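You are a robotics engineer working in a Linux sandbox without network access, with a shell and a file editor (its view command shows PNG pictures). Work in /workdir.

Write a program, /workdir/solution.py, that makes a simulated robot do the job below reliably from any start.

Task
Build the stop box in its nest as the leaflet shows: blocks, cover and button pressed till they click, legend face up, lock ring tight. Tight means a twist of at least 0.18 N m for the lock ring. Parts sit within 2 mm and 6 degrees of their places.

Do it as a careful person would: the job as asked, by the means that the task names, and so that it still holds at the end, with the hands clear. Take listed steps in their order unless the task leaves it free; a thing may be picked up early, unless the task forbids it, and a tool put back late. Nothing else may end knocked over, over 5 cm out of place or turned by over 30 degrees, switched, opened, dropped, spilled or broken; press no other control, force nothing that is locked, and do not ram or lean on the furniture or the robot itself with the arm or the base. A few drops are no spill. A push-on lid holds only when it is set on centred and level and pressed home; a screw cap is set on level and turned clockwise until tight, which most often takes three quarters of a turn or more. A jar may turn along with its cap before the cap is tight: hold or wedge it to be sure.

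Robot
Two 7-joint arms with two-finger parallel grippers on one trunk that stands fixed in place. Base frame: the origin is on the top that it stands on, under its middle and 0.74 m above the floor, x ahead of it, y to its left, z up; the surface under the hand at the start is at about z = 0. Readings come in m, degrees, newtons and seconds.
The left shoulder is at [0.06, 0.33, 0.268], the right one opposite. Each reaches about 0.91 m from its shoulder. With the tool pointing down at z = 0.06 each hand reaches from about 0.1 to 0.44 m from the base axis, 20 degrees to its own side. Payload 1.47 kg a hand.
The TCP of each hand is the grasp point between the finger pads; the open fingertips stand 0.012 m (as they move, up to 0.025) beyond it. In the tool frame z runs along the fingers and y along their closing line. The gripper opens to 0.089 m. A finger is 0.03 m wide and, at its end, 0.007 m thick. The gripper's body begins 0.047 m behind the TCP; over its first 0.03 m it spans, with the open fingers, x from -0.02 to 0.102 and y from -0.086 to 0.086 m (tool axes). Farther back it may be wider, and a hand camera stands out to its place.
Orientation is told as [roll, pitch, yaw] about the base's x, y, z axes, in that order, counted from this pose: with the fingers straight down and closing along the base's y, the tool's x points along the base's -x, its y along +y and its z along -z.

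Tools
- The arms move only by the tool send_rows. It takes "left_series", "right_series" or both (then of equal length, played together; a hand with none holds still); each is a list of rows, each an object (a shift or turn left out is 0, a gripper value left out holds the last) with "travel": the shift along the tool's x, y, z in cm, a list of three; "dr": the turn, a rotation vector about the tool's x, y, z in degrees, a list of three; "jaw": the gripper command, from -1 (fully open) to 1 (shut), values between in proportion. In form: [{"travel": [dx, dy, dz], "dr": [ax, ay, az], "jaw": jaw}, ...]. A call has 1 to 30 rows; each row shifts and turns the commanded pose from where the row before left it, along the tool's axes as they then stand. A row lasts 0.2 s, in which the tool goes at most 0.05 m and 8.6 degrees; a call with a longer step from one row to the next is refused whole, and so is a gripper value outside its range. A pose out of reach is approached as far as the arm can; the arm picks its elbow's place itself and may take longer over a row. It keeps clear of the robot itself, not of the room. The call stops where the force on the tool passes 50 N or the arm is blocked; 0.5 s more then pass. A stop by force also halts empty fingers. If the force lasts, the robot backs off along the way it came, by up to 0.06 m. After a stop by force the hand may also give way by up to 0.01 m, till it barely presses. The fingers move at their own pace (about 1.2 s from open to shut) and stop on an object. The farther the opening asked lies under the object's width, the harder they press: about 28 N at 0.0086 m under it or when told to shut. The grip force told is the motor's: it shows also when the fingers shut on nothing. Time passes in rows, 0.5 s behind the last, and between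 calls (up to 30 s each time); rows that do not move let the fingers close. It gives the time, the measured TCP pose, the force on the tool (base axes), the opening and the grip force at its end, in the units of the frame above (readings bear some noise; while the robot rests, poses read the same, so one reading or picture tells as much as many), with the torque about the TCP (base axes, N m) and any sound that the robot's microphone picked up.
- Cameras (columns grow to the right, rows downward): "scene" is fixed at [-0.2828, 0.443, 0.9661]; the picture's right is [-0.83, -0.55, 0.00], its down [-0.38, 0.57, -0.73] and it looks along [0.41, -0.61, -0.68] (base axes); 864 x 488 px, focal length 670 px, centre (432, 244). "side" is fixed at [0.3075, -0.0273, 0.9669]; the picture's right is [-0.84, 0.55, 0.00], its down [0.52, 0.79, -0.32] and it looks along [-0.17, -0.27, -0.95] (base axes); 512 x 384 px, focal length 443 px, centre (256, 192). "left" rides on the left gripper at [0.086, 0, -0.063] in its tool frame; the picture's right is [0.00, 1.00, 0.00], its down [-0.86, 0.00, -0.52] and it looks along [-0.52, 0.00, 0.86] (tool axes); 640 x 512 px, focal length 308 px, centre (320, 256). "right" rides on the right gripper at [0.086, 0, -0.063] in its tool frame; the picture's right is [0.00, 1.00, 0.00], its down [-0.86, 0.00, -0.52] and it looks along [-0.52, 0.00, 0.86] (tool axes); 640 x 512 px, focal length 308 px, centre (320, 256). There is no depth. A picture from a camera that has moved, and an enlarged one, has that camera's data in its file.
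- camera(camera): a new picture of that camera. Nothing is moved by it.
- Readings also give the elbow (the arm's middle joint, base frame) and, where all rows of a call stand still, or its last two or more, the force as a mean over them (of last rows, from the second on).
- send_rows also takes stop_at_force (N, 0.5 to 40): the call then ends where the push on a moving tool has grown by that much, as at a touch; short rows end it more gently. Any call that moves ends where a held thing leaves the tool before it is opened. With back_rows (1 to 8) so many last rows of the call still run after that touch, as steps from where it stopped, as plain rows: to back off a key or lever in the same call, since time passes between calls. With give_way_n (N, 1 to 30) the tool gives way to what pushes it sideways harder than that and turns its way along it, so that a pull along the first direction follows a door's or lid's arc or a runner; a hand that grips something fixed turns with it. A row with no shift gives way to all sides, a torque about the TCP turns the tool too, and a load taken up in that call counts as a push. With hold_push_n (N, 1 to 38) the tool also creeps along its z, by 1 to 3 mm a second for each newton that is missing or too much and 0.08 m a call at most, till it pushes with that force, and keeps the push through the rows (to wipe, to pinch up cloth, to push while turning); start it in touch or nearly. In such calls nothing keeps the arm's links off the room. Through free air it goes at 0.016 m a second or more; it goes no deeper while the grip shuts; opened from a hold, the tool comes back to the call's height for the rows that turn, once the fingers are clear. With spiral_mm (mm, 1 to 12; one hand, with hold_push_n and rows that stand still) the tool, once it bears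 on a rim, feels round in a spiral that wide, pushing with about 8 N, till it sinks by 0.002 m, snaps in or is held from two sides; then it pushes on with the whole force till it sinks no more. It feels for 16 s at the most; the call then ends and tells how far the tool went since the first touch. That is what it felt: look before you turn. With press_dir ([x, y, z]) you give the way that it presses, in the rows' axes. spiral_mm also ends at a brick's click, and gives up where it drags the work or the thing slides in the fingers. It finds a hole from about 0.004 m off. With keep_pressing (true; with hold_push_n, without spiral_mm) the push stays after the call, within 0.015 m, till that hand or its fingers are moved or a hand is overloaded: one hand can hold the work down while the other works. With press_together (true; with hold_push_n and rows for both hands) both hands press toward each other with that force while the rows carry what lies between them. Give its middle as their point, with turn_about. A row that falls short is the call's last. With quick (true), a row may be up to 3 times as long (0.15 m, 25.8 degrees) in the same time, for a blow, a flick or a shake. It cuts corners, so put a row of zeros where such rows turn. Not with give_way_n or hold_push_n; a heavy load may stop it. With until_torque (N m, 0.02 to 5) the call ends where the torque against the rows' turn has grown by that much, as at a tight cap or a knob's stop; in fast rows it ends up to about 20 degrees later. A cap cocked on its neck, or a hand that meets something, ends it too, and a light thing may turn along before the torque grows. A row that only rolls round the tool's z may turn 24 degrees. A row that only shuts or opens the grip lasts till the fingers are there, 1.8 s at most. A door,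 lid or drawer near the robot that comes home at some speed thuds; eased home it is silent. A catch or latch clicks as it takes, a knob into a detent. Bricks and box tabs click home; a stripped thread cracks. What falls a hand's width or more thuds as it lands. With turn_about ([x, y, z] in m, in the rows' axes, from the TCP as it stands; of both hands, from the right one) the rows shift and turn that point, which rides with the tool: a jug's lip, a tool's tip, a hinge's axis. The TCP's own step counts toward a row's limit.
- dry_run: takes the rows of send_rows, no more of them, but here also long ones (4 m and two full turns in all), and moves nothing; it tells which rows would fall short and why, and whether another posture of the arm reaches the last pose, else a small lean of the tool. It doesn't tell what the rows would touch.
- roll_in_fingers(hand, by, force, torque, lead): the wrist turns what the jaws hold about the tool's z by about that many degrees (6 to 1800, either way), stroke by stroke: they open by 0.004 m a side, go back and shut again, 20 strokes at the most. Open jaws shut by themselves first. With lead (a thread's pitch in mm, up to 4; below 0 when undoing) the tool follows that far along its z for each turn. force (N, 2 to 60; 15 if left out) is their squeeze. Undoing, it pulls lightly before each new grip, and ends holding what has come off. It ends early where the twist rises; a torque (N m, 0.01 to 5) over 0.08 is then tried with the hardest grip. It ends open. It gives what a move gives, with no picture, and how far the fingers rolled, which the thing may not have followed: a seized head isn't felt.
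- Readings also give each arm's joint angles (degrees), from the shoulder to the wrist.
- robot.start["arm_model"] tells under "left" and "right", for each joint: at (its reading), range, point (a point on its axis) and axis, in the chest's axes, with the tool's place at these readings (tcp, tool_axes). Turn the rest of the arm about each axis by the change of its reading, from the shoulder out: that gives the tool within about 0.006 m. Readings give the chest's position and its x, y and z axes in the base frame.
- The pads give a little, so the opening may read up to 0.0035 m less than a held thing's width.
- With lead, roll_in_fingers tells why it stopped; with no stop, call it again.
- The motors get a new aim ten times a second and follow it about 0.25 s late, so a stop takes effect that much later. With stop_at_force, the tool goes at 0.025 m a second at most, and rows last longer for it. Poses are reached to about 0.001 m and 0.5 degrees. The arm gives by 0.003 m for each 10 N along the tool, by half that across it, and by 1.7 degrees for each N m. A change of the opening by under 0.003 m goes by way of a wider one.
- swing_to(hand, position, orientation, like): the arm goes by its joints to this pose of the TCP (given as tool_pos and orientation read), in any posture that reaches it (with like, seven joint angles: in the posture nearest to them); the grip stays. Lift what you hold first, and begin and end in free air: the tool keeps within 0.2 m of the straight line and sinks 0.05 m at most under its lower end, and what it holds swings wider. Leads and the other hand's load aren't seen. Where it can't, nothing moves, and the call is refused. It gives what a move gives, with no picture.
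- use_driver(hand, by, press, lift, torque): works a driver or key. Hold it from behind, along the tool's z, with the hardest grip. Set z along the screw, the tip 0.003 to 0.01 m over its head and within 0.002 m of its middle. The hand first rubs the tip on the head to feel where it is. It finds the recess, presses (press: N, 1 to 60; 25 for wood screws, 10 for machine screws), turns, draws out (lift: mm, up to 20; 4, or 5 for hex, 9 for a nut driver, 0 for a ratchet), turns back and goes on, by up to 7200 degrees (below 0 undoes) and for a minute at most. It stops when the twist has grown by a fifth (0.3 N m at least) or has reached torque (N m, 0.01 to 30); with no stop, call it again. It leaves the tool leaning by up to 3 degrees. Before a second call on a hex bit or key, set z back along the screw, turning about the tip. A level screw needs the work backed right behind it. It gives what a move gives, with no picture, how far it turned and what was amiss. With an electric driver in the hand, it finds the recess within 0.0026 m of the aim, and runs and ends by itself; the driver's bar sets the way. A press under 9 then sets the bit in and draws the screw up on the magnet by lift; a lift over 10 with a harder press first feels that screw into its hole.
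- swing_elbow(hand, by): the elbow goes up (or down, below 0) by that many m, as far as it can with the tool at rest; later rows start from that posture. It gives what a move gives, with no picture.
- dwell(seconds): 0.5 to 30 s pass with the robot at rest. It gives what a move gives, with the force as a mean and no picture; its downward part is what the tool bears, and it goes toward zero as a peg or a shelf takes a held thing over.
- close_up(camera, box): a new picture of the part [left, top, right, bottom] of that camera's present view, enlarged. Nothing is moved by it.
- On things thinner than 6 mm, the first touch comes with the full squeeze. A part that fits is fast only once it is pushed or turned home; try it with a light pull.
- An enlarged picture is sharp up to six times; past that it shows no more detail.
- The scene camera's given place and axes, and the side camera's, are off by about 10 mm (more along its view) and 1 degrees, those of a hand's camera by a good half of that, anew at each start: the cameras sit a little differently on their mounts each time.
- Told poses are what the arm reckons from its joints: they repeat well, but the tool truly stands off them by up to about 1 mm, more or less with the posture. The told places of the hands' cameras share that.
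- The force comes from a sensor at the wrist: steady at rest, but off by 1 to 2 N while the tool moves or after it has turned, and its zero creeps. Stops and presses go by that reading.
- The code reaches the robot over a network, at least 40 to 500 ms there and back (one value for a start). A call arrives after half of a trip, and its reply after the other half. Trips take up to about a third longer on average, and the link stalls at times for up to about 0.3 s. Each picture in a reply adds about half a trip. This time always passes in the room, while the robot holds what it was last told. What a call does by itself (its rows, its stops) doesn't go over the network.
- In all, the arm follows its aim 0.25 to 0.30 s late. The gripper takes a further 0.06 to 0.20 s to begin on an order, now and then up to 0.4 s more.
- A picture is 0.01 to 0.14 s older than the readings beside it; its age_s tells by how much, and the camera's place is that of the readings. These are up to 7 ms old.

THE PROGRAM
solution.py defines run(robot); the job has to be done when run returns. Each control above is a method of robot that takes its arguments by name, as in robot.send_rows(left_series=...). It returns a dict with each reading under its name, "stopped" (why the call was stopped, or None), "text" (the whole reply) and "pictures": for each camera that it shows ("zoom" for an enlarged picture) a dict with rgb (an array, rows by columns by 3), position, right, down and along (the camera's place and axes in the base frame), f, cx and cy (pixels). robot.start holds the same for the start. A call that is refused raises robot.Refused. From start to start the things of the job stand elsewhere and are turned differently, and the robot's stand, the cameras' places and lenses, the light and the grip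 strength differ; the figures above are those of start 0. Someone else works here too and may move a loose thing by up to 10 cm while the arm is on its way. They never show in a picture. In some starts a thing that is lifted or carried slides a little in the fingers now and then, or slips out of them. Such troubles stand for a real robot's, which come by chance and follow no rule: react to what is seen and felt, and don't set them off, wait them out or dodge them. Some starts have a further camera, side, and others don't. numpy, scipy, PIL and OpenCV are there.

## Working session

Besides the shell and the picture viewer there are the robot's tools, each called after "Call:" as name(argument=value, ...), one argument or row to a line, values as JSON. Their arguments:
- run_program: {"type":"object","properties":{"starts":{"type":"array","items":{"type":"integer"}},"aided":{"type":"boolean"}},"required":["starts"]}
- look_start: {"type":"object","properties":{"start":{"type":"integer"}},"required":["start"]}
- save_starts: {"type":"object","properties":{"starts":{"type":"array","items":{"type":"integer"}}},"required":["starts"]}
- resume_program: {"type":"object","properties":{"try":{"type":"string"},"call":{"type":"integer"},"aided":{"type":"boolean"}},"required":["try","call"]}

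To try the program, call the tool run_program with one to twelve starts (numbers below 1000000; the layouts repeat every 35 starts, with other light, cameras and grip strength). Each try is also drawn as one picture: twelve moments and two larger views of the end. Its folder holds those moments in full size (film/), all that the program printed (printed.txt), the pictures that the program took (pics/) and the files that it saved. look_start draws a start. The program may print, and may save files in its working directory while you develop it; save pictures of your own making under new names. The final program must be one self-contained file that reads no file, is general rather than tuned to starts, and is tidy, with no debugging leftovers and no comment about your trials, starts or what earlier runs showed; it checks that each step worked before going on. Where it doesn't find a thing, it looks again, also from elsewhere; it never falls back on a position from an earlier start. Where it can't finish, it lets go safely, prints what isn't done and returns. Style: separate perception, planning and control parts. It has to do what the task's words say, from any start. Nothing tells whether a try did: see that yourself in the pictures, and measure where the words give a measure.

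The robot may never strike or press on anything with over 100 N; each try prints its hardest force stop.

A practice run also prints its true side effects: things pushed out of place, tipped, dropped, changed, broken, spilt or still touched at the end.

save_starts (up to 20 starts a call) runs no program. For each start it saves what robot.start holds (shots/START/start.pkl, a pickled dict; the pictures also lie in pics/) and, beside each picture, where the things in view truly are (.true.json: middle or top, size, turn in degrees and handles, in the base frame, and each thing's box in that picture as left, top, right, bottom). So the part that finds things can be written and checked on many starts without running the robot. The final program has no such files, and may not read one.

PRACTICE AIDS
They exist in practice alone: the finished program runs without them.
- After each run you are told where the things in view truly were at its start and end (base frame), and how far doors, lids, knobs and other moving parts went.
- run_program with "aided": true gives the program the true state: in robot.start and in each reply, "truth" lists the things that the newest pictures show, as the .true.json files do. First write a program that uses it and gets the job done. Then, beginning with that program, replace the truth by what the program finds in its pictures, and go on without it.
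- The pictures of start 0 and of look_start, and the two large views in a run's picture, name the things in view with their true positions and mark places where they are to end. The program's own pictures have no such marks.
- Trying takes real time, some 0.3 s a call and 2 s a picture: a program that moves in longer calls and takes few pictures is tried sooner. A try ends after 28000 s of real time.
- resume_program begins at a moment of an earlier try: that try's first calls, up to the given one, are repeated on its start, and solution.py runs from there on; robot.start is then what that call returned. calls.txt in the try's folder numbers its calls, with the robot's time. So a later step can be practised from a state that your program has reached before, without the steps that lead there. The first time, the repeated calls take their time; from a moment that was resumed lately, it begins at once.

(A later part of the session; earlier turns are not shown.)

```bash
cd /workdir; cat src/37_locate.py src/40_chain.py src/45_plan.py
```

```text
# ======================================================================================
# Perception: parts that have fallen or been moved, and may lie any way up
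# ======================================================================================

def evidence(view, kind, known):
    """The pixels of a kind's colour: those of no known thing, the others, and how the rest speaks against it."""
    coloured, (covered, taken) = view.colours == kind.colours[0], np.zeros((2, *view.colours.shape), bool)
    for thing in known:
        if view.inside(view.project(thing.middle), -200):
            shape = grown(view.silhouette(thing.kind.solid, thing.pose), 2.5 * view.scale(thing.middle))
            covered |= shape
            if thing.kind.colours[:1] == kind.colours[:1]:
                taken |= shape
    own = coloured & ~taken
    if GREY in kind.colours:
        own |= (view.colours == GREY) & ~covered & grown(ndimage.binary_opening(own), 5 * view.focal / view.pose[2, 3])
    unsure = covered | np.isin(view.colours, (*kind.colours, SHADE, DARK))
    return own, coloured & taken, np.where(own | coloured | (view.colours == HIDDEN), 0, np.where(unsure, 0.4, 1))


def strays(views, kind, known):
    """Points at which two or more views show a patch of a kind's colour, each with how plainly they do."""
    masks, radius = [evidence(view, kind, known)[0] for view in views], kind.solid.radius
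    fills = [ndimage.uniform_filter(mask * np.float32(1), int(1.5 * radius * view.focal / view.pose[2, 3]))
             for view, mask in zip(views, masks)]
    for view, mask in zip(views, masks):
        _, _, boxes, middles = cv2.connectedComponentsWithStats(closed(mask, 2).view(np.uint8))
        for (_, _, width, height, area), pixel in zip(boxes[1:], middles[1:]):
            points = np.array([view.on_level(pixel, level) for level in range(3, 110, 4)])
            across = 2 * radius * view.scale(points[0])
            if 0.25 < max(width, height) / across < 2 and area > max(0.025 * across ** 2, 15):
                agreed = sum((sample(fill, other.project(points)[None])[0] * other.inside(other.project(points))
                              for other, fill in zip(views, fills) if other is not view), np.zeros(len(points)))
                if agreed.max() > 0.06:
                    yield agreed.max() * min(area / across ** 2, 0.25), points[agreed.argmax()]


class Cutout:
    """A small copy of the evidence that a view gives round a point."""
    RADIUS, SIZE = 22, 80

    def __init__(self, view, kind, point, known):
        self.view, self.kind = view, kind
        self.zoom = self.RADIUS / (view.scale(point) * kind.solid.radius)
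        self.corner = view.project(point) * self.zoom - self.SIZE / 2
        self.own, self.taken, self.against = (
            cv2.warpAffine(ndimage.uniform_filter(layer.astype(np.float32), 3), np.c_[self.zoom * np.eye(2), -self.corner],
                           (self.SIZE, self.SIZE)) for layer in evidence(view, kind, known))
        grid, middle = np.mgrid[:self.SIZE, :self.SIZE][::-1].T.swapaxes(0, 1), np.full(2, self.SIZE / 2)
        for _ in range(6):
            near = self.own * (np.linalg.norm(grid - middle, axis=2) < 1.2 * self.RADIUS)
            middle = (np.tensordot(near, grid) + middle) / (near.sum() + 1)
        self.own, self.middle = near, (middle + self.corner) / self.zoom

    def overlap(self, pose):
        shape = self.view.silhouette(self.kind.solid, pose, self.corner, self.own.shape, self.zoom)
        taken = self.taken[shape].sum()
        return (self.own[shape].sum() + 0.45 * taken) / (self.own.sum() + taken + self.against[shape].sum() + 20)


def crossing(cutouts, near):
    """The point nearest to the lines of sight through the middles of the patches."""
    weights, target = 0.01 * np.eye(3), 0.01 * np.asarray(near)
    for cutout in cutouts:
        eye = cutout.view.pose[:3, 3]
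        ray = cutout.view.on_level(cutout.middle, 0) - eye
        across = np.eye(3) - np.outer(ray, ray) / (ray @ ray)
        weights, target = weights + across, target + across @ eye
    return np.linalg.solve(weights, target)


def attitudes(kind):
    """Turns that bring a shape into every attitude, about 16 degrees apart."""
    for index in range(80 if kind.period else 160):
        leant = turn(z=137.5 * index) @ turn(y=np.degrees(np.arccos(1 - (index + 0.5) / 80)))
        yield from (leant @ turn(z=spin) for spin in range(0, kind.period or 1, 15))


def outline_poses(views, kind, point, known):
    """The few poses whose silhouettes agree best with the views, and a function that rates a pose by that."""
    for _ in range(2):
        cutouts = [Cutout(view, kind, point, known) for view in views]
        point = crossing(cutouts, point)
    centre = shift(*kind.solid.cloud[len(kind.solid.corners):].mean(0))

    def rate(pose):
        return np.mean([cutout.overlap(pose) for cutout in cutouts])

    def climb(pose):
        best = rate(pose)
        for step in (3, 1.5, 0.7):
            for move in np.tile(np.vstack([np.eye(6), -np.eye(6)]) * step * (1, 1, 1, 3, 3, 3), (3, 1)):
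                nearby = pose @ centre @ motion(move) @ inverse(centre)
                score = rate(nearby)
                best, pose = (score, nearby) if score > best else (best, pose)
        return pose

    starts = []
    for pose in sorted((shift(*point) @ turned @ inverse(centre) for turned in attitudes(kind)), key=rate, reverse=True):
        if len(starts) < 8 and not any(kind.turn_between(pose, other) < 25 for other in starts):
            starts.append(pose)
    return sorted(map(climb, starts), key=rate, reverse=True)[:3], rate


def fit_in_views(views, kind, pose, screens, free):
    """Fits a thing to the edges of several views, free in all directions or only on the table."""
    middle = moved(pose, kind.solid.middle)
    frame = pose @ shift(*kind.solid.middle) if free else shift(*middle)
    spread = (2, 2, 2, 6, 6, 6 if kind.period else FIXED) if free else table_spread(kind, pose)

    def place(values):
        return frame @ motion(values) @ inverse(frame) @ pose

    sights = [Sight(view, kind.solid, lambda values, back=inverse(view.pose): back @ place(values), kind.channels,
                    screens, slack=0.3) for view in views]
    values, shares = fit_edges(sights, spread, (2.5, 2, 1.5, 1, 0.7))
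    return np.mean(shares), place(values)


def laid_flat(kind, pose):
    """The nearest pose that lies on the table with one of its axes straight up."""
    axis = pose[:3, np.abs(pose[2, :3]).argmax()]
    righting = np.eye(4)
    righting[:3, :3] = Rotation.align_vectors([UP], [axis * np.sign(axis[2])])[0].as_matrix()
    middle = moved(pose, kind.solid.middle)
    pose = shift(*middle) @ righting @ shift(*-middle) @ pose
    return stood(pose) if lean(pose) < 1 else shift(z=-moved(pose, kind.solid.corners)[:, 2].min()) @ pose


def darkness(view, width):
    """How much each pixel looks like part of a dark mark that many pixels wide; with no width, like black plastic."""
    if not width:
        return np.select([view.colours == colour for colour in (DARK, GREY, SHADE)], [1, 0.7, 0.4]).astype(np.float32)
    depth = ndimage.black_tophat(np.log(view.smooth.max(2) + 8), int(1.5 * width) + 3)
    return np.minimum(ndimage.maximum_filter(depth, 4) / 0.4, 1)


def marks_seen(views, kind, poses):
    """For each pose, how dark the views are where its marks would show; 0 if they would be hidden."""
    points, normals, width = kind.marks
    totals = np.zeros(len(poses))
    for view in views:
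        dark = darkness(view, width * view.scale(poses[0][:3, 3]))
        for index, pose in enumerate(poses):
            eye = moved(inverse(pose), view.pose[:3, 3])
            sight = (eye - points) / np.linalg.norm(eye - points, axis=1, keepdims=True)
            seen = ((sight * normals).sum(1) > 0.2) & ~kind.solid.crossed(points, eye)[0]
            totals[index] += np.mean(seen * (sample(dark, view.project(moved(pose, points))[None])[0] - 0.4))
    return totals / len(views)


def locate(views, kind, point, known, guesses=()):
    """The part that several close views show at about a point, or None."""
    if len(views) < 2:
        return None
    point = max(strays(views, kind, known), default=(0, point),
                key=lambda stray: stray[0] / (20 + apart(stray[1], point)))[1]
    poses, rate = outline_poses(views, kind, point, known)
    hiding = [(thing.kind.solid, thing.pose) for thing in known]

    def fitted(pose, free=True):
        share, pose = fit_in_views(views, kind, pose, hiding, free)
        sunk = max(-1.5 - moved(pose, kind.solid.corners)[:, 2].min(), 0)
        note("   option share %.2f iou %.2f sunk %.1f lean %.0f" % (share, rate(pose), sunk, lean(pose)))  #D
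        return share + rate(pose) - 0.05 * sunk, pose

    def with_marks(score, pose):
        turned = [pose @ turn(z=angle) for angle in range(0, 360, 3 if kind.lettered else 360)]
        marks = marks_seen(views, kind, turned) if kind.marks else np.array([0.1 * pose[2, 2]])
        note("   marks %.2f lean %.0f" % (marks.max(), lean(pose)))  #D
        return score + 1.2 * marks.max(), turned[marks.argmax()]

    best = max(map(fitted, [*(pose @ roll for pose in poses for roll in kind.rolls), *guesses]), key=SCORE)
    score, pose = max(with_marks(*best), with_marks(*fitted(best[1] @ kind.flip)), key=SCORE)
    flat_score, flat = fitted(laid_flat(kind, pose), free=False)
    note("locate", kind.name, "%.2f %.2f flat %.2f" % (score, best[0], flat_score), moved(pose, kind.solid.middle), "lean %.1f" % lean(pose))  #D
    if max(best[0], flat_score) < 1.1:
        return None
    if flat_score > best[0] - 0.3 and angle_between(flat, pose) < 20:
        return Thing(kind, flat, exact=lean(flat) > 1)
    return Thing(kind, pose, exact=True)



# ======================================================================================
# Planning: postures, grasps and routes
# ======================================================================================

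ROUTE_HEIGHTS = (150, 200, 260, 330, 400)


class Chain:
    """The seven joints of an arm."""

    def __init__(self, model, chest):
        self.rest = np.array(model["at"])
        self.limits = np.array(model["range"]) + (3, -3)
        self.points = moved(chest, np.multiply(model["point"], 1000))
        self.axes = np.array(model["axis"]) @ chest[:3, :3].T
        self.axes /= np.linalg.norm(self.axes, axis=1, keepdims=True)
        tool = shift(*np.multiply(model["tcp"], 1000))
        tool[:3, :3] = Rotation.from_matrix(np.transpose(model["tool_axes"])).as_matrix()
        self.tool = chest @ tool
        self.foot = self.points[0, :2]

    def forward(self, joints):
        """The tool's pose, and a point on each joint's axis with its direction."""
        frame, points, axes = np.eye(4), [], []
        for point, axis, angle in zip(self.points, self.axes, joints - self.rest):
            points.append(moved(frame, point))
            axes.append(frame[:3, :3] @ axis)
            step = turn(*axis * angle)
            step[:3, 3] = point - step[:3, :3] @ point
            frame = frame @ step
        return frame @ self.tool, np.array(points), np.array(axes)

    def bearing(self, pose):
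        x, y = pose[:2, 3] - self.foot
        return np.degrees(np.arctan2(y, x))

    def posture(self, goal):
        """The joint angles for a pose, or None. The elbow is on top, and leans a little when tightly folded."""
        sense, bearing = np.sign(self.axes[0, 2]), self.bearing(goal)
        joints = np.array([sense * bearing, 0, 0, 130, 0, 50, sense * wrap(bearing - heading(goal))])
        for _ in range(25):
            tool, points, axes = self.forward(joints)
            miss = np.r_[(goal[:3, 3] - tool[:3, 3]) / 4, tool[:3, :3] @ turn_between(tool, goal)]
            slopes = np.vstack([np.radians(np.cross(axes, tool[:3, 3] - points)).T / 4, axes.T])
            elbow = np.clip(165 - joints[3], -12, 0) - joints[2]
            step = np.linalg.lstsq(np.vstack([slopes, 0.01 * np.eye(7)[2]]), np.r_[miss, 0.01 * elbow], rcond=None)[0]
            before, joints = joints, np.clip(joints + step / max(1, np.abs(step).max() / 30), *self.limits.T)
            if np.abs(joints - before).max() < 0.05:
                break
        return joints if np.linalg.norm(miss) < 0.3 else None

    def reaches(self, goal):
        """Whether the arm can come down to a pose from above, with its links clear of the trunk.

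        Near its foot it gains a little more by leaning its elbow.
        """
        outward = turn(z=self.bearing(goal))[:3, 0]
        if self.posture(goal) is None and self.posture(shift(*20 * outward) @ goal) is None:
            return False
        above = self.posture(at_height(goal, ROUTE_HEIGHTS[0]))
        if above is None:
            return False
        joints = self.forward(above)[1]
        return np.linalg.norm(np.linspace(joints[:-1, :2], joints[1:, :2], 12), axis=2).min() > 88


STATIONS = [hand_at(x, y, 380, side, tilt) for x, y, side, tilt in (
    (380, -480, -25, -19), (300, -400, -10, -12), (360, -230, 0, 0), (250, -150, 45, -19), (400, -50, 35, -19),
    (340, 60, 20, 0))]
MORE_STATIONS = [hand_at(x, y, 380, side, tilt) for x, y, side, tilt in (
    (200, 120, 70, -19), (340, -520, -20, 0), (200, -520, -60, -19))]
PARKING = {"left": hand_at(290, 523, 380, 40), "right": hand_at(290, -523, 380, -40)}
TILT_LIMITS = -72, 32  # beyond these the wrist or the camera would meet the table
LOWEST_TIP = 0.5


def hand_boxes(opening, width=0, load=None):
    """The low and high corners of boxes that fill the hand's half of positive y, as it closes on a width."""
    tip, inner, outer = fingertip(width or opening), width / 2, opening / 2
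    held = [moved(load.held, load.kind.solid.corners)] if load else []
    return np.array([((-15, inner, tip - 18), (15, outer + 7, tip)),
                     ((-17.5, inner, tip - 44), (17.5, outer + 13, tip - 18)),
                     ((-19, -40, -50), (19, outer + 26, tip - 44)),
                     ((-22, -60, -100), (22, max(outer + 42, 60), -47)),
                     ((-42, -55, -330), (42, 55, -90)),
                     ((0, -22, -125), (104, 22, -55)),
                     ((100, -22, -125), (118, 22, -70))] + [(part.min(0), part.max(0)) for part in held], float)


def clearance(cloud, tool, boxes):
    """How far a cloud of points stays from the hand, up to 40; negative where it reaches in."""
    local = moved(inverse(tool), cloud)
    local[:, 1] = np.abs(local[:, 1])
    local = local[((local > boxes[:, 0].min(0) - 40) & (local < boxes[:, 1].max(0) + 40)).all(1), None]
    outside = np.maximum(boxes[:, 0] - local, local - boxes[:, 1])
    return np.min(np.linalg.norm(np.maximum(outside, 0), axis=2) + np.minimum(outside.max(2), 0), initial=40)


def lowest_of_hand(tool, width):
    """The height of the fingertips' lowest corner, or of the rest of the hand less a margin."""
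    boxes, up = hand_boxes(width + 4, width), tool[2, :3] * (1, 0, 1)
    heights = (boxes * up).min(1).sum(1) - boxes[:, 1, 1] * abs(tool[2, 1])
    return tool[2, 3] + min(heights[0], heights[1] - 2, heights[2:].min() - 5)


def righting_tilt(held, otherwise=0.0):
    """The tilt of the hand that brings a held part nearest to upright, and the lean that is then left."""
    x, y, z = held[:3, 2]
    wanted, middle = np.degrees(np.arctan2(-x, -z)), np.mean(TILT_LIMITS)
    tilt = np.clip(middle + wrap(wanted - middle) if abs(y) < 0.5 else otherwise, *TILT_LIMITS)
    return tilt, lean(hand_at(0, 0, 0, 0, tilt) @ held)


@dataclass(eq=False)
class Grasp:
    """How a hand takes a part. A final grasp lets it go straight into the box."""
    side: str
    tool: np.ndarray
    width: float
    opening: float
    final: bool
    merit: float

    def above(self, height):
        """The pose from which the fingers come down on both sides of the part."""
        across = self.tool[:3, 1]
        way = UP - across * across[2]
        return shift(*way * height / way[2]) @ self.tool

    def resembles(self, other):
        return self.side == other.side and self.width == other.width and self.final == other.final \
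            and distance(self.tool, other.tool) < 15 and angle_between(self.tool, other.tool) < 12


class Load:
    """A part in a hand. held is its pose in the tool's frame; the fingers centre it as they close."""

    def __init__(self, thing, grasp, tool, width):
        self.kind, self.grasp, self.width = thing.kind, grasp, width
        self.held = shift(*moved(inverse(tool), grasp.tool[:3, 3]) * (1, 0, 1)) @ inverse(grasp.tool) @ thing.pose
        self.upright = lean(thing.pose) < 4

    def tool_for(self, pose):
        return pose @ inverse(self.held)

    def lowered(self, spot, side):
        """The tool's pose that sets the part down on a spot, as near to upright as it can."""
        tool = hand_at(0, 0, 0, side, righting_tilt(self.held)[0])
        part = Thing(self.kind, tool @ self.held)
        bottom = min(part.cloud[:, 2].min(), lowest_of_hand(tool, self.grasp.width) - 1)
        return shift(*spot - part.middle[:2], -bottom) @ tool


def final_grasps(thing):
    if lean(thing.pose) < 4:
        for (rank, grip), part in product(enumerate(thing.kind.grips), thing.kind.alike(thing.pose)):
            tool = part @ grip.tool
            tool = shift(z=max(0, LOWEST_TIP - lowest_of_hand(tool, grip.width))) @ tool
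            yield Grasp("right", tool, grip.width, grip.width + 15, True, 16 - 4 * rank)


def moving_grasps(thing):
    """Grasps by which a part can be carried to the open table, and be turned upright on the way."""
    for faces in thing.kind.faces:
        frame = thing.pose @ faces.frame
        for across, tilt in product((frame[:3, 1], -frame[:3, 1]), (0, 15, -15, 31, -30, -45, -62)):
            slope = np.degrees(np.arcsin(np.clip(across[2], -1, 1)))
            if abs(slope) < 50:
                side = np.degrees(np.arctan2(across[1], across[0])) + 90
                tool = shift(*frame[:3, 3]) @ turn(z=side) @ turn(x=-slope) @ hand_at(0, 0, 0, 0, tilt)
                tilt_down, lean_left = righting_tilt(inverse(tool) @ thing.pose)
                merit = -0.2 * abs(tilt) - 0.1 * abs(tilt_down) - 0.2 * abs(slope) \
                    - 0.4 * lean_left - 2 * np.clip(lean_left - thing.kind.steady, 0, 10)
                for placed, hold in finger_places(thing, faces, tool, tilt_down):
                    for side, margin in product(("right", "left"), (16, 8)):
                        yield Grasp(side, placed, faces.width, faces.width + margin, False,
                                    merit - 15 * (1 - hold) - 20 * (side == "left") - 0.75 * (16 - margin))


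def finger_places(thing, faces, centred, tilt_down):
    """Shifts of a tool from the middle of two faces that keep it off the table, with how well each one holds."""
    points, tip = moved(inverse(centred) @ thing.pose, faces.points), fingertip(faces.width)
    put_down = hand_at(0, 0, 0, 0, tilt_down)
    put_down[2, 3] = -moved(put_down @ inverse(centred) @ thing.pose, thing.kind.solid.corners)[:, 2].min()
    spare = [(lowest_of_hand(tool, faces.width) - least, tool[2])
             for tool, least in ((centred, LOWEST_TIP), (put_down, -2 if thing.kind.thin else 2))]
    for x in (0, 7, -7, 13, -13, 19, -19):
        deepest = min(14 - tip, *((height + x * up[0]) / -up[2] for height, up in spare))
        for z in deepest - np.array([0, 3, 8, 14]):
            depth = np.minimum(14.5 - np.abs(points[:, 0] - x), np.minimum(z + tip + 1 - points[:, 2], points[:, 2] - z - tip + 34))
            hold = np.mean(np.clip(depth / 3, 0, 1)) * max(1, np.prod(faces.size) / 250)
            if hold > 0.15:
                yield centred @ shift(x, 0, z), np.sqrt(min(hold, 1)) - 0.005 * abs(x)


class Planner:
    """Chooses grasps, free places on the table, viewpoints and routes among the things and the room."""

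    def __init__(self, chains):
        self.chains = chains
        self.room = Room([], [])
        self.fixed, self.loose = [], []
        self.failed = []  # grasps that came to nothing

    def obstacles(self, without=None, around=None):
        things = [thing for thing in self.fixed + self.loose if thing is not without]
        cloud = np.vstack([self.room.cloud, *(thing.cloud for thing in things)])
        return cloud if around is None else cloud[np.linalg.norm(cloud[:, :2] - around[:2], axis=1) < 300]

    def winding(self, side, tool):
        wound = abs(wrap(self.chains[side].bearing(tool) - heading(tool)))
        return 0.01 * wound + 0.3 * max(wound - 130, 0)

    def awkwardness(self, side, tool, boxes, cloud):
        """Lack of room round the hand counts most, then a wrist that is wound up."""
        room = clearance(cloud, tool, boxes)
        return max(20 - room, 0) + 2 * max(4 - room, 0) + 6 * max(-room, 0) + self.winding(side, tool)

    def grasp(self, thing, goal=None, earlier=None):
        """The best grasp of a part, or None. One like the earlier one is preferred.

        goal is the pose that the part has to take, if it may not be turned otherwise.
        """
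        cloud, grasps = self.obstacles(thing, thing.middle), [*final_grasps(thing), *moving_grasps(thing)]
        queue = [(-grasp.merit - 6 * bool(earlier and grasp.resembles(earlier)), index, False)
                 for index, grasp in enumerate(grasps)]
        heapq.heapify(queue)
        barred = []
        while queue:
            cost, index, weighed = heapq.heappop(queue)
            grasp = grasps[index]
            if any(grasp.resembles(other) for other in barred):
                continue
            if not weighed:
                cost += self.awkwardness(grasp.side, grasp.tool, hand_boxes(grasp.opening, grasp.width), cloud)
                cost += 40 * sum(grasp.resembles(other) for other in self.failed)
                if grasp.final and goal is not None:
                    cost += self.winding(grasp.side, goal @ inverse(thing.pose) @ grasp.tool)
                heapq.heappush(queue, (cost, index, True))
            elif self.chains[grasp.side].reaches(grasp.tool):
                grasp.cost = cost  #D
                return grasp
            else:
                barred.append(grasp)
        return None

    def places(self, side, load, near):
        """Poses of the tool that set a held part down where the right hand can take it again, the best first."""
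        cloud, boxes = self.obstacles(), hand_boxes(load.grasp.opening, load.grasp.width)
        spots = self.room.cells[::2, ::2].reshape(-1, 2)
        reach = np.linalg.norm(spots - self.chains["right"].foot, axis=1)
        spots = spots[(reach > 250) & (reach < 520) & (spots[:, 0] > 180)]
        room = np.minimum(cKDTree(cloud[:, :2]).query(spots)[0],
                          cKDTree(cloud[cloud[:, 2] > 90, :2]).query(spots)[0] - 40)
        merits = np.minimum(room, 85) - 0.05 * np.linalg.norm(spots - near[:2, 3], axis=1)
        options = []
        for spot in spots[np.argsort(-merits)[:200:5]]:
            close, tools = self.obstacles(around=spot), [load.lowered(spot, angle) for angle in range(0, 360, 20)]
            for cost, index in sorted((self.awkwardness(side, tool, boxes, close), i) for i, tool in enumerate(tools)):
                if self.chains[side].reaches(tools[index]):
                    if cost < 8:
                        yield tools[index]
                    else:
                        options.append((cost, tools[index]))
                    break
        yield from (tool for _, tool in sorted(options, key=SCORE)[:3])
        yield load.grasp.tool

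    def viewpoints(self, point, away, count):
        """Poses from which the right hand looks at a point from different sides, about that far away if it can."""
        cloud, boxes, options = self.obstacles(around=point), hand_boxes(FULL_GAP), []
        for (more, tilt), side in product(((0, -8), (60, 0), (120, -25), (140, 25)), range(0, 360, 30)):
            tool = hand_at(*point, side, tilt) @ shift(z=-away - more)
            cost = self.awkwardness("right", tool, boxes, cloud)
            if cost < 10 and self.chains["right"].posture(tool) is not None and self.chains["right"].reaches(tool):
                sight = (tool @ CAMERA_MOUNT)[:3, 3] - point
                options.append((cost + 0.05 * more, tool, sight / np.linalg.norm(sight)))

        def merit(choice):
            apart = min(np.linalg.norm(first[2] - second[2]) for first, second in combinations(choice, 2))
            return 50 * min(apart, 0.6) - np.mean([option[0] for option in choice])

        best = max(combinations(options, count), key=merit, default=options)
        return sorted((option[1] for option in best),
                      key=lambda tool: wrap(heading(tool) - self.chains["right"].bearing(tool)))

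    def route(self, side, start, goal, gap, load):
        """Poses to swing through from above one pose to above another, or None.

        They are as low as the things allow, and step aside from a tall one before the hand turns.
        """
        chain, cloud, boxes, options = self.chains[side], self.obstacles(), hand_boxes(gap, load=load), []

        def aside(pose):
            ways = pose[:2, 3] - cloud[cloud[:, 2] > min(pose[2, 3], 250), :2]
            way = ways[np.linalg.norm(ways, axis=1).argmin()]
            return shift(*90 * way / (np.linalg.norm(way) + 1e-6)) @ pose

        for height in ROUTE_HEIGHTS:
            first, last = (at_height(pose, max(height, pose[2, 3])) for pose in (start, goal))
            tall = cloud[cloud[:, 2] > height - 110]
            for stops in ([], [aside(first)], [aside(last)], [aside(first), aside(last)]):
                poses = [first, *stops, last]
                postures = [chain.posture(pose) for pose in poses]
                if all(joints is not None for joints in postures):
                    rooms = [clearance(tall, chain.forward(joints)[0], boxes) for a, b in zip(postures, postures[1:])
                             for joints in np.linspace(a, b, 2 + int(np.abs(b - a).max() / 4))]
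                    if min(rooms) >= min(25, max(min(rooms[0], rooms[-1]) - 4, 2)):
                        return poses
                    options.append((min(rooms) - 0.01 * height - len(stops), poses))
        return max(options, key=SCORE, default=(0, None))[1]
```

```bash
cd /workdir; cat src/50_arm.py src/60_hands.py
```

```text
# ======================================================================================
# Control: one arm with its gripper and camera
# ======================================================================================

class Arm:
    """Speaks to the robot for one arm, and keeps track of the pose that it was last told."""

    def __init__(self, robot, side, readings):
        self.robot, self.side, self.readings = robot, side, readings
        chest = shift(*np.multiply(robot.start["chest position"], 1000))
        chest[:3, :3] = np.transpose(robot.start["chest axes"])
        self.chain = Chain(robot.start["arm_model"][side], chest)
        self.camera = Camera()
        self.aim = self.pose
        self.sounds = []

    def reading(self, name):
        return self.readings[f"{self.side}_{name}"]

    @property
    def pose(self):
        pose = shift(*np.multiply(self.reading("tool_pos"), 1000))
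        pose[:3, :3] = Rotation.from_euler("xyz", self.reading("orientation"), degrees=True).as_matrix()
        return pose @ POINT_DOWN

    @property
    def gap(self):
        return self.reading("finger_gap") * 1000

    @property
    def twist(self):
        """The torque that resists a clockwise turn, seen from above."""
        return self.reading("torque")[2]

    def call(self, control, **arguments):
        reply = getattr(self.robot, control)(**arguments)
        self.readings.update(reply)
        for heard in re.findall(r"^heard: (.*)", reply["text"], re.MULTILINE):
            self.sounds += heard.split(", ")
        log_call(self, control, arguments, reply)  #D
        return reply

    def send(self, rows, **options):
        return self.call("send_rows", **{f"{self.side}_series": rows}, **options)

    def rows(self, poses, step, swing):
        """Rows that lead from the aim through these poses, each within a step and a swing."""
        rows, here = [], self.aim
        for goal in poses:
            start = here
            count = int(np.ceil(max(distance(here, goal) / step, angle_between(here, goal) / swing, 1e-6)))
            for i in range(count):
                there = blend(start, goal, (i + 1) / count)
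                travel, rotation = moved(inverse(here), there[:3, 3]).round(1), turn_between(here, there).round(1)
                rows.append({"travel": (travel / 10).tolist(), "dr": rotation.tolist()})
                here = here @ shift(*travel) @ turn(*rotation)
        return rows

    def follow(self, *poses, step=25.0, swing=8.0, gap=None, **options):
        """Moves through poses in straight lines and tells whether the last one was reached."""
        rows = self.rows(poses, step, swing)
        if gap is not None:
            rows[0]["jaw"] = self.jaw(gap)
        return self.play(rows, **options) and self.arrived(poses[-1])

    def play(self, rows, **options):
        """Sends any number of rows and tells whether they ran to their end."""
        for first in range(0, len(rows), 30):
            if self.send(rows[first:first + 30], **options)["stopped"]:
                self.aim = self.pose
                return False
        for row in rows:
            self.aim = self.aim @ shift(*np.multiply(row["travel"], 10)) @ turn(*row["dr"])
        return True

    def roll(self, angle, swing, sink=0.0, **options):
        """Turns about the tool's axis, clockwise from above, by a swing to a row; tells whether it got there."""
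        row = {"travel": [0, 0, sink / 10], "dr": [0, 0, float(np.copysign(swing, angle))]}
        return self.play([row] * round(abs(angle) / swing), **options)

    def swing(self, pose, halvings=2):
        """Goes to a pose by the joints, in halves if the tool would sag too far; tells whether it got there."""
        joints = self.chain.posture(pose)
        if joints is None:
            return False
        angles = Rotation.from_matrix((pose @ POINT_DOWN)[:3, :3]).as_euler("xyz", degrees=True)
        try:
            self.call("swing_to", hand=self.side, position=(pose[:3, 3] / 1000).tolist(),
                      orientation=angles.tolist(), like=joints.tolist())
        except self.robot.Refused:
            note("refused", halvings, vec(pose), joints)  #D
            middle = self.chain.forward((joints + self.reading("joint angles")) / 2)[0]
            middle[2, 3] = max(middle[2, 3], min(pose[2, 3], self.aim[2, 3]))
            return halvings > 0 and self.swing(middle, halvings - 1) and self.swing(pose, halvings - 1)
        self.aim = pose
        return self.arrived(pose)

    def arrived(self, pose):
        there = distance(self.pose, pose) < 2.5 and angle_between(self.pose, pose) < 2
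        if not there:
            self.aim = self.pose
        return there

    def can_follow(self, pose):
        reply = self.robot.dry_run(**{f"{self.side}_series": self.rows([pose], 1000, 170)})
        if "fall short" in reply["text"]: note(reply["text"])  #D
        return "fall short" not in reply["text"]

    @staticmethod
    def jaw(gap):
        return float(np.clip(1 - 2 * gap / FULL_GAP, -1, 1))

    def set_gap(self, gap):
        self.send([{"jaw": self.jaw(gap)}])

    def look(self, around=None, radius=0.0):
        """A picture from the hand's camera: its whole view, or enlarged round a point."""
        if around is None:
            picture = self.call("camera", camera=self.side)["pictures"][self.side]
        else:
            picture = self.call("close_up", camera=self.side, box=self.frame(around, radius))["pictures"]["zoom"]
        left, _, right = np.linalg.svd(np.column_stack([picture[axis] for axis in ("right", "down", "along")]))
        tool = self.pose
        tool[:3, :3] = left @ right @ CAMERA_MOUNT[:3, :3].T
        log_view(self, picture, tool)  #D
        return View(picture, tool, self.gap, self.camera)

    def frame(self, point, radius):
        """The box of the camera's view that holds a ball."""
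        told = self.robot.start["pictures"][self.side]
        size = np.array(told["rgb"].shape[1::-1])
        x, y, depth = moved(inverse(self.pose @ self.camera.mount), point)
        depth = max(depth, 30.0)
        half = np.minimum(size / size[1] * told["f"] * radius / depth, size / 2)
        middle = np.clip((told["cx"] + told["f"] * x / depth, told["cy"] + told["f"] * y / depth), half, size - half)
        return [int(round(limit)) for limit in (*(middle - half), *(middle + half))]


# ======================================================================================
# Control: finding, taking and carrying parts
# ======================================================================================

class Unfinished(Exception):
    """The job cannot go on."""


class Mishap(Exception):
    """A step went wrong in a way that allows another try."""


class Hands:
    """Both arms, what is known of the table, and the part that is being carried."""
    HOVER = 55

    def __init__(self, robot):
        readings = dict(robot.start)
        self.arms = {side: Arm(robot, side, readings) for side in ("right", "left")}
        self.planner = Planner({side: arm.chain for side, arm in self.arms.items()})
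        self.arm, self.load = self.arms["right"], None
        self.astray = []  # parts that have to be sought, each where it was last seen

    def start(self):
        for arm in self.arms.values():
            arm.follow(at_height(arm.aim, max(380, arm.aim[2, 3])), step=40)
        self.arm = self.arms["left"]
        self.use("right")

    def use(self, side):
        """Parks the arm at work if the other one is to take over."""
        if self.arm.side != side:
            if not self.travel(PARKING[self.arm.side]):
                raise Unfinished(f"the {self.arm.side} arm did not get out of the way")
            self.arm = self.arms[side]

    def move(self, *poses, **options):
        there = self.arm.follow(*poses, **options)
        self.check_load()
        return there

    def rise(self, by):
        self.move(shift(z=by) @ self.arm.aim, step=15)

    def travel(self, goal, gap=None):
        """Rises, swings over and comes down to a pose; tells whether it got there."""
        arm = self.arm
        route = self.planner.route(arm.side, arm.aim, goal, max(arm.gap, gap or 0), self.load)
        if route is None:
            note("NO ROUTE", vec(arm.aim), vec(goal))  #D
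            return False
        if distance(arm.aim, route[0]) > 3:
            self.move(route[0])
        if gap is not None and abs(arm.gap - gap) > 2:
            arm.set_gap(gap)
        for pose in route[1:]:
            there = arm.swing(pose)
            self.check_load()
            if not there:
                return False
        return distance(route[-1], goal) < 0.1 or arm.can_follow(goal) and self.move(goal)

    def check_load(self):
        """Notices a part that has slipped out of the fingers."""
        arm, load = self.arm, self.load
        if load and arm.gap < load.width - 4:
            arm.set_gap(0)
            if arm.gap < 2:
                self.astray.append(self.release(load.width + 4))
                note("SLIPPED", load.kind.name)  #D
                raise Mishap(f"the {load.kind.name} slipped out of the fingers")
            load.width, load.upright = arm.gap, False

    def release(self, gap):
        """Opens the fingers and returns the part as they held it."""
        thing = Thing(self.load.kind, self.arm.pose @ self.load.held)
        self.arm.set_gap(gap)
        self.load = None
        return thing

    def views_from(self, stations, around=None, radius=0.0):
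        self.use("right")
        return [self.arm.look(around, radius) for station in stations if self.travel(station, FULL_GAP)]

    def survey(self, kinds):
        """Finds the nest and the parts and maps the room; returns the pose of the nest."""
        camera, planner = self.arm.camera, self.planner
        views = self.views_from(STATIONS)
        camera.learn_colours(views)
        nest = self.find_nest(views)
        if nest is None:
            views += self.views_from(MORE_STATIONS)
            nest = self.find_nest(views)
        if nest is None:
            raise Unfinished("the nest was not found")
        planner.fixed = [Thing(KINDS["nest"], nest)]
        planner.loose = find_things(views, kinds, planner.fixed)
        if len(planner.loose) < len(kinds):
            views += self.views_from(MORE_STATIONS)
            planner.loose = find_things(views, kinds, planner.fixed)
        missing = Counter(kinds) - Counter(thing.kind for thing in planner.loose)
        self.astray = [Thing(kind, nest) for kind in missing.elements()]
        for thing in planner.loose:
            if thing.pose[2, 3] > 10:
                thing.pose = thing.pose @ turn(z=heading(nest))
                planner.fixed.append(Thing(KINDS["stand"], at_height(thing.pose, 0)))
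        planner.room = Room(views, planner.fixed + planner.loose)
        log_things(self)  #D
        return nest

    def find_nest(self, views):
        """Looks closely at what seems to be the nest, which also tells how the camera sits on the hand."""
        arm = self.arm
        self.planner.room = Room(views, [])
        for _, nest in sorted(candidates(views, KINDS["nest"]), key=SCORE, reverse=True):
            arm.camera.mount, pose, near = CAMERA_MOUNT, nest.pose, []
            side = arm.chain.bearing(pose) + wrap(heading(pose) - arm.chain.bearing(pose), 90)
            for height, radius, sides in ((200, 85, (side - 90, side + 90)), (62, 70, (side + 90, side - 90))):
                stations = [hand_at(*pose[:2, 3], height, side) for side in sides]
                near += self.views_from(stations, moved(pose, (0, 0, 15)), radius)
                pose, share = calibrate(arm.camera, pose, near, views)
                note("calibrate", share, vec(pose), arm.camera.debug)  #D
                if share < 0.5 or len(near) < 2:
                    break
                self.planner.room = Room(views, [Thing(nest.kind, pose)])
            else:
                arm.camera.calibrated = True
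                return pose
        return None

    def find(self, seated):
        """The next loose part of the kind that is to be seated; one that has gone astray comes first."""
        for lost in [thing for thing in self.astray if thing.kind is seated.kind]:
            self.planner.loose.insert(0, self.search(lost, seated))
            self.astray.remove(lost)
            log_things(self)  #D
        return next(thing for thing in self.planner.loose if thing.kind is seated.kind)

    def lose(self, thing):
        self.planner.loose.remove(thing)
        self.astray.append(thing)

    def search(self, lost, seated):
        """Finds a part again. It may lie any way up, and may have dropped onto its seat."""
        planner, kind = self.planner, lost.kind
        known = planner.fixed + planner.loose
        last_seen = seated.middle if apart(lost.middle, seated.middle) < 40 else np.r_[lost.middle[:2], 15]
        for point in self.leads(kind, last_seen, known):
            note("LEAD", kind.name, point)  #D
            close = self.views_from(planner.viewpoints(point, 90, 3), point, kind.solid.radius + 40)
            thing = locate(close, kind, point, known, [lost.pose, seated.pose])
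            if thing:
                planner.room.forget(thing)
                log_truth(self, kind, thing.pose)  #D
                return thing
        raise Unfinished(f"the {kind.name} was not found")

    def leads(self, kind, last_seen, known):
        """Points worth a close look: where a part was last seen, then what more and more stations show."""
        room, views, tried = self.planner.room, [], [last_seen]
        yield last_seen
        stations = sorted(STATIONS + MORE_STATIONS, key=lambda station: apart(station[:3, 3], last_seen))
        for station in self.planner.viewpoints(last_seen, 200, 2) + stations:
            views += self.views_from([station])
            for _, point in sorted(strays(views, kind, known), reverse=True,
                                   key=lambda stray: stray[0] / (100 + apart(stray[1], last_seen))):
                likely = room.height_at(point) == 0 or station is stations[-1] and point[2] < 35
                if likely and all(apart(point, other) > 20 for other in tried):
                    tried.append(point)
                    yield point

    def inspect(self, thing):
        """Measures a part from above, and tells whether it lies about where it was."""
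        arm = self.arm
        if thing.exact:
            return True
        view = arm.look(thing.middle, thing.kind.solid.radius + 22)
        if arm.camera.calibrated:
            pose = measure_on_table(view, thing)
        else:
            arm.camera.learn_colours([arm.look()])
            score, pose = settle([view], thing.kind, thing.pose)
            pose = thing.pose if score > LEAST_MATCH and distance(pose, thing.pose) < 15 else None
        if pose is not None:
            thing.pose = pose
            log_truth(self, thing.kind, pose)  #D
        return pose is not None

    def approach(self, thing, goal):
        """Brings a hand over a part and returns the grasp that suits it as seen from there."""
        grasp = None
        for _ in range(8):
            earlier, grasp = grasp, self.planner.grasp(thing, goal, grasp)
            if grasp is None:
                break
            if earlier and grasp.resembles(earlier):
                return grasp
            note("GRASP", thing.kind.name, grasp.side, vec(thing.pose), "lean %.0f" % lean(thing.pose), "tool", vec(grasp.tool), "tilt %.0f" % (180 - lean(grasp.tool)), grasp.width, grasp.opening, grasp.final, "cost %.0f" % grasp.cost)  #D
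            self.use(grasp.side)
            if not (self.travel(grasp.above(self.HOVER), grasp.opening) and self.arm.can_follow(grasp.tool)):
                self.planner.failed.append(grasp)
                grasp = None
            elif not self.inspect(thing):
                self.lose(thing)
                raise Mishap(f"the {thing.kind.name} is no longer where it was")
        raise Unfinished(f"the {thing.kind.name} is out of reach")

    def reach_round(self, thing, grasp):
        """Lowers the open fingers round a part; round a thin one on the table, they feel for the table."""
        arm = self.arm
        if thing.kind.thin and lowest_of_hand(grasp.tool, grasp.width) < 1:
            arm.follow(grasp.above(self.HOVER), gap=grasp.width + 6)
            if arm.follow(grasp.above(5), step=5, stop_at_force=5):
                arm.follow(grasp.above(-4), step=1, stop_at_force=2)
        else:
            arm.follow(grasp.above(self.HOVER), gap=grasp.opening)
            arm.follow(grasp.tool, step=5, stop_at_force=5)
        return distance(arm.pose, grasp.tool) < 2.5

    def pick_up(self, thing, goal=None):
        """Takes a part and lifts it; tells whether it is held in such a way that it can be fitted."""
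        grasp = self.approach(thing, goal)
        arm = self.arm
        if self.reach_round(thing, grasp):
            arm.set_gap(grasp.width - 10)
            if abs(arm.gap - grasp.width) < 3.2:
                self.planner.loose.remove(thing)
                self.load = Load(thing, grasp, arm.pose, arm.gap)
                self.move(grasp.above(self.HOVER), step=15)
                return grasp.final
            arm.set_gap(grasp.opening)
        arm.follow(grasp.above(self.HOVER), step=15)
        self.planner.failed.append(grasp)
        self.lose(thing)
        raise Mishap(f"the fingers did not get hold of the {thing.kind.name}")

    def put_aside(self):
        """Sets the carried part down on the open table, or else where it was taken from."""
        arm, load = self.arm, self.load
        for tool in self.planner.places(arm.side, load, arm.aim):
            if self.travel(shift(z=45) @ tool) and arm.can_follow(tool):
                if self.move(shift(z=8) @ tool, step=5, stop_at_force=4):
                    self.move(shift(z=-8) @ tool, step=2, stop_at_force=3)
                thing = self.release(load.grasp.opening)
                note("PUT ASIDE", vec(thing.pose), "lean %.0f" % lean(thing.pose), load.upright)  #D
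                if load.upright and lean(thing.pose) < 4 and abs(thing.pose[2, 3]) < 4:
                    self.planner.loose.insert(0, Thing(load.kind, stood(thing.pose)))
                else:
                    self.astray.append(thing)
                self.rise(self.HOVER)
                return
        raise Unfinished(f"there is no place to set the {load.kind.name} down")

    def withdraw(self):
        """Leaves the hands empty and clear of everything."""
        try:
            if self.load:
                self.put_aside()
        except (Unfinished, Mishap) as trouble:
            print(f"While letting go: {trouble}.")
        self.arm.follow(at_height(self.arm.aim, max(260, self.arm.aim[2, 3])))
```

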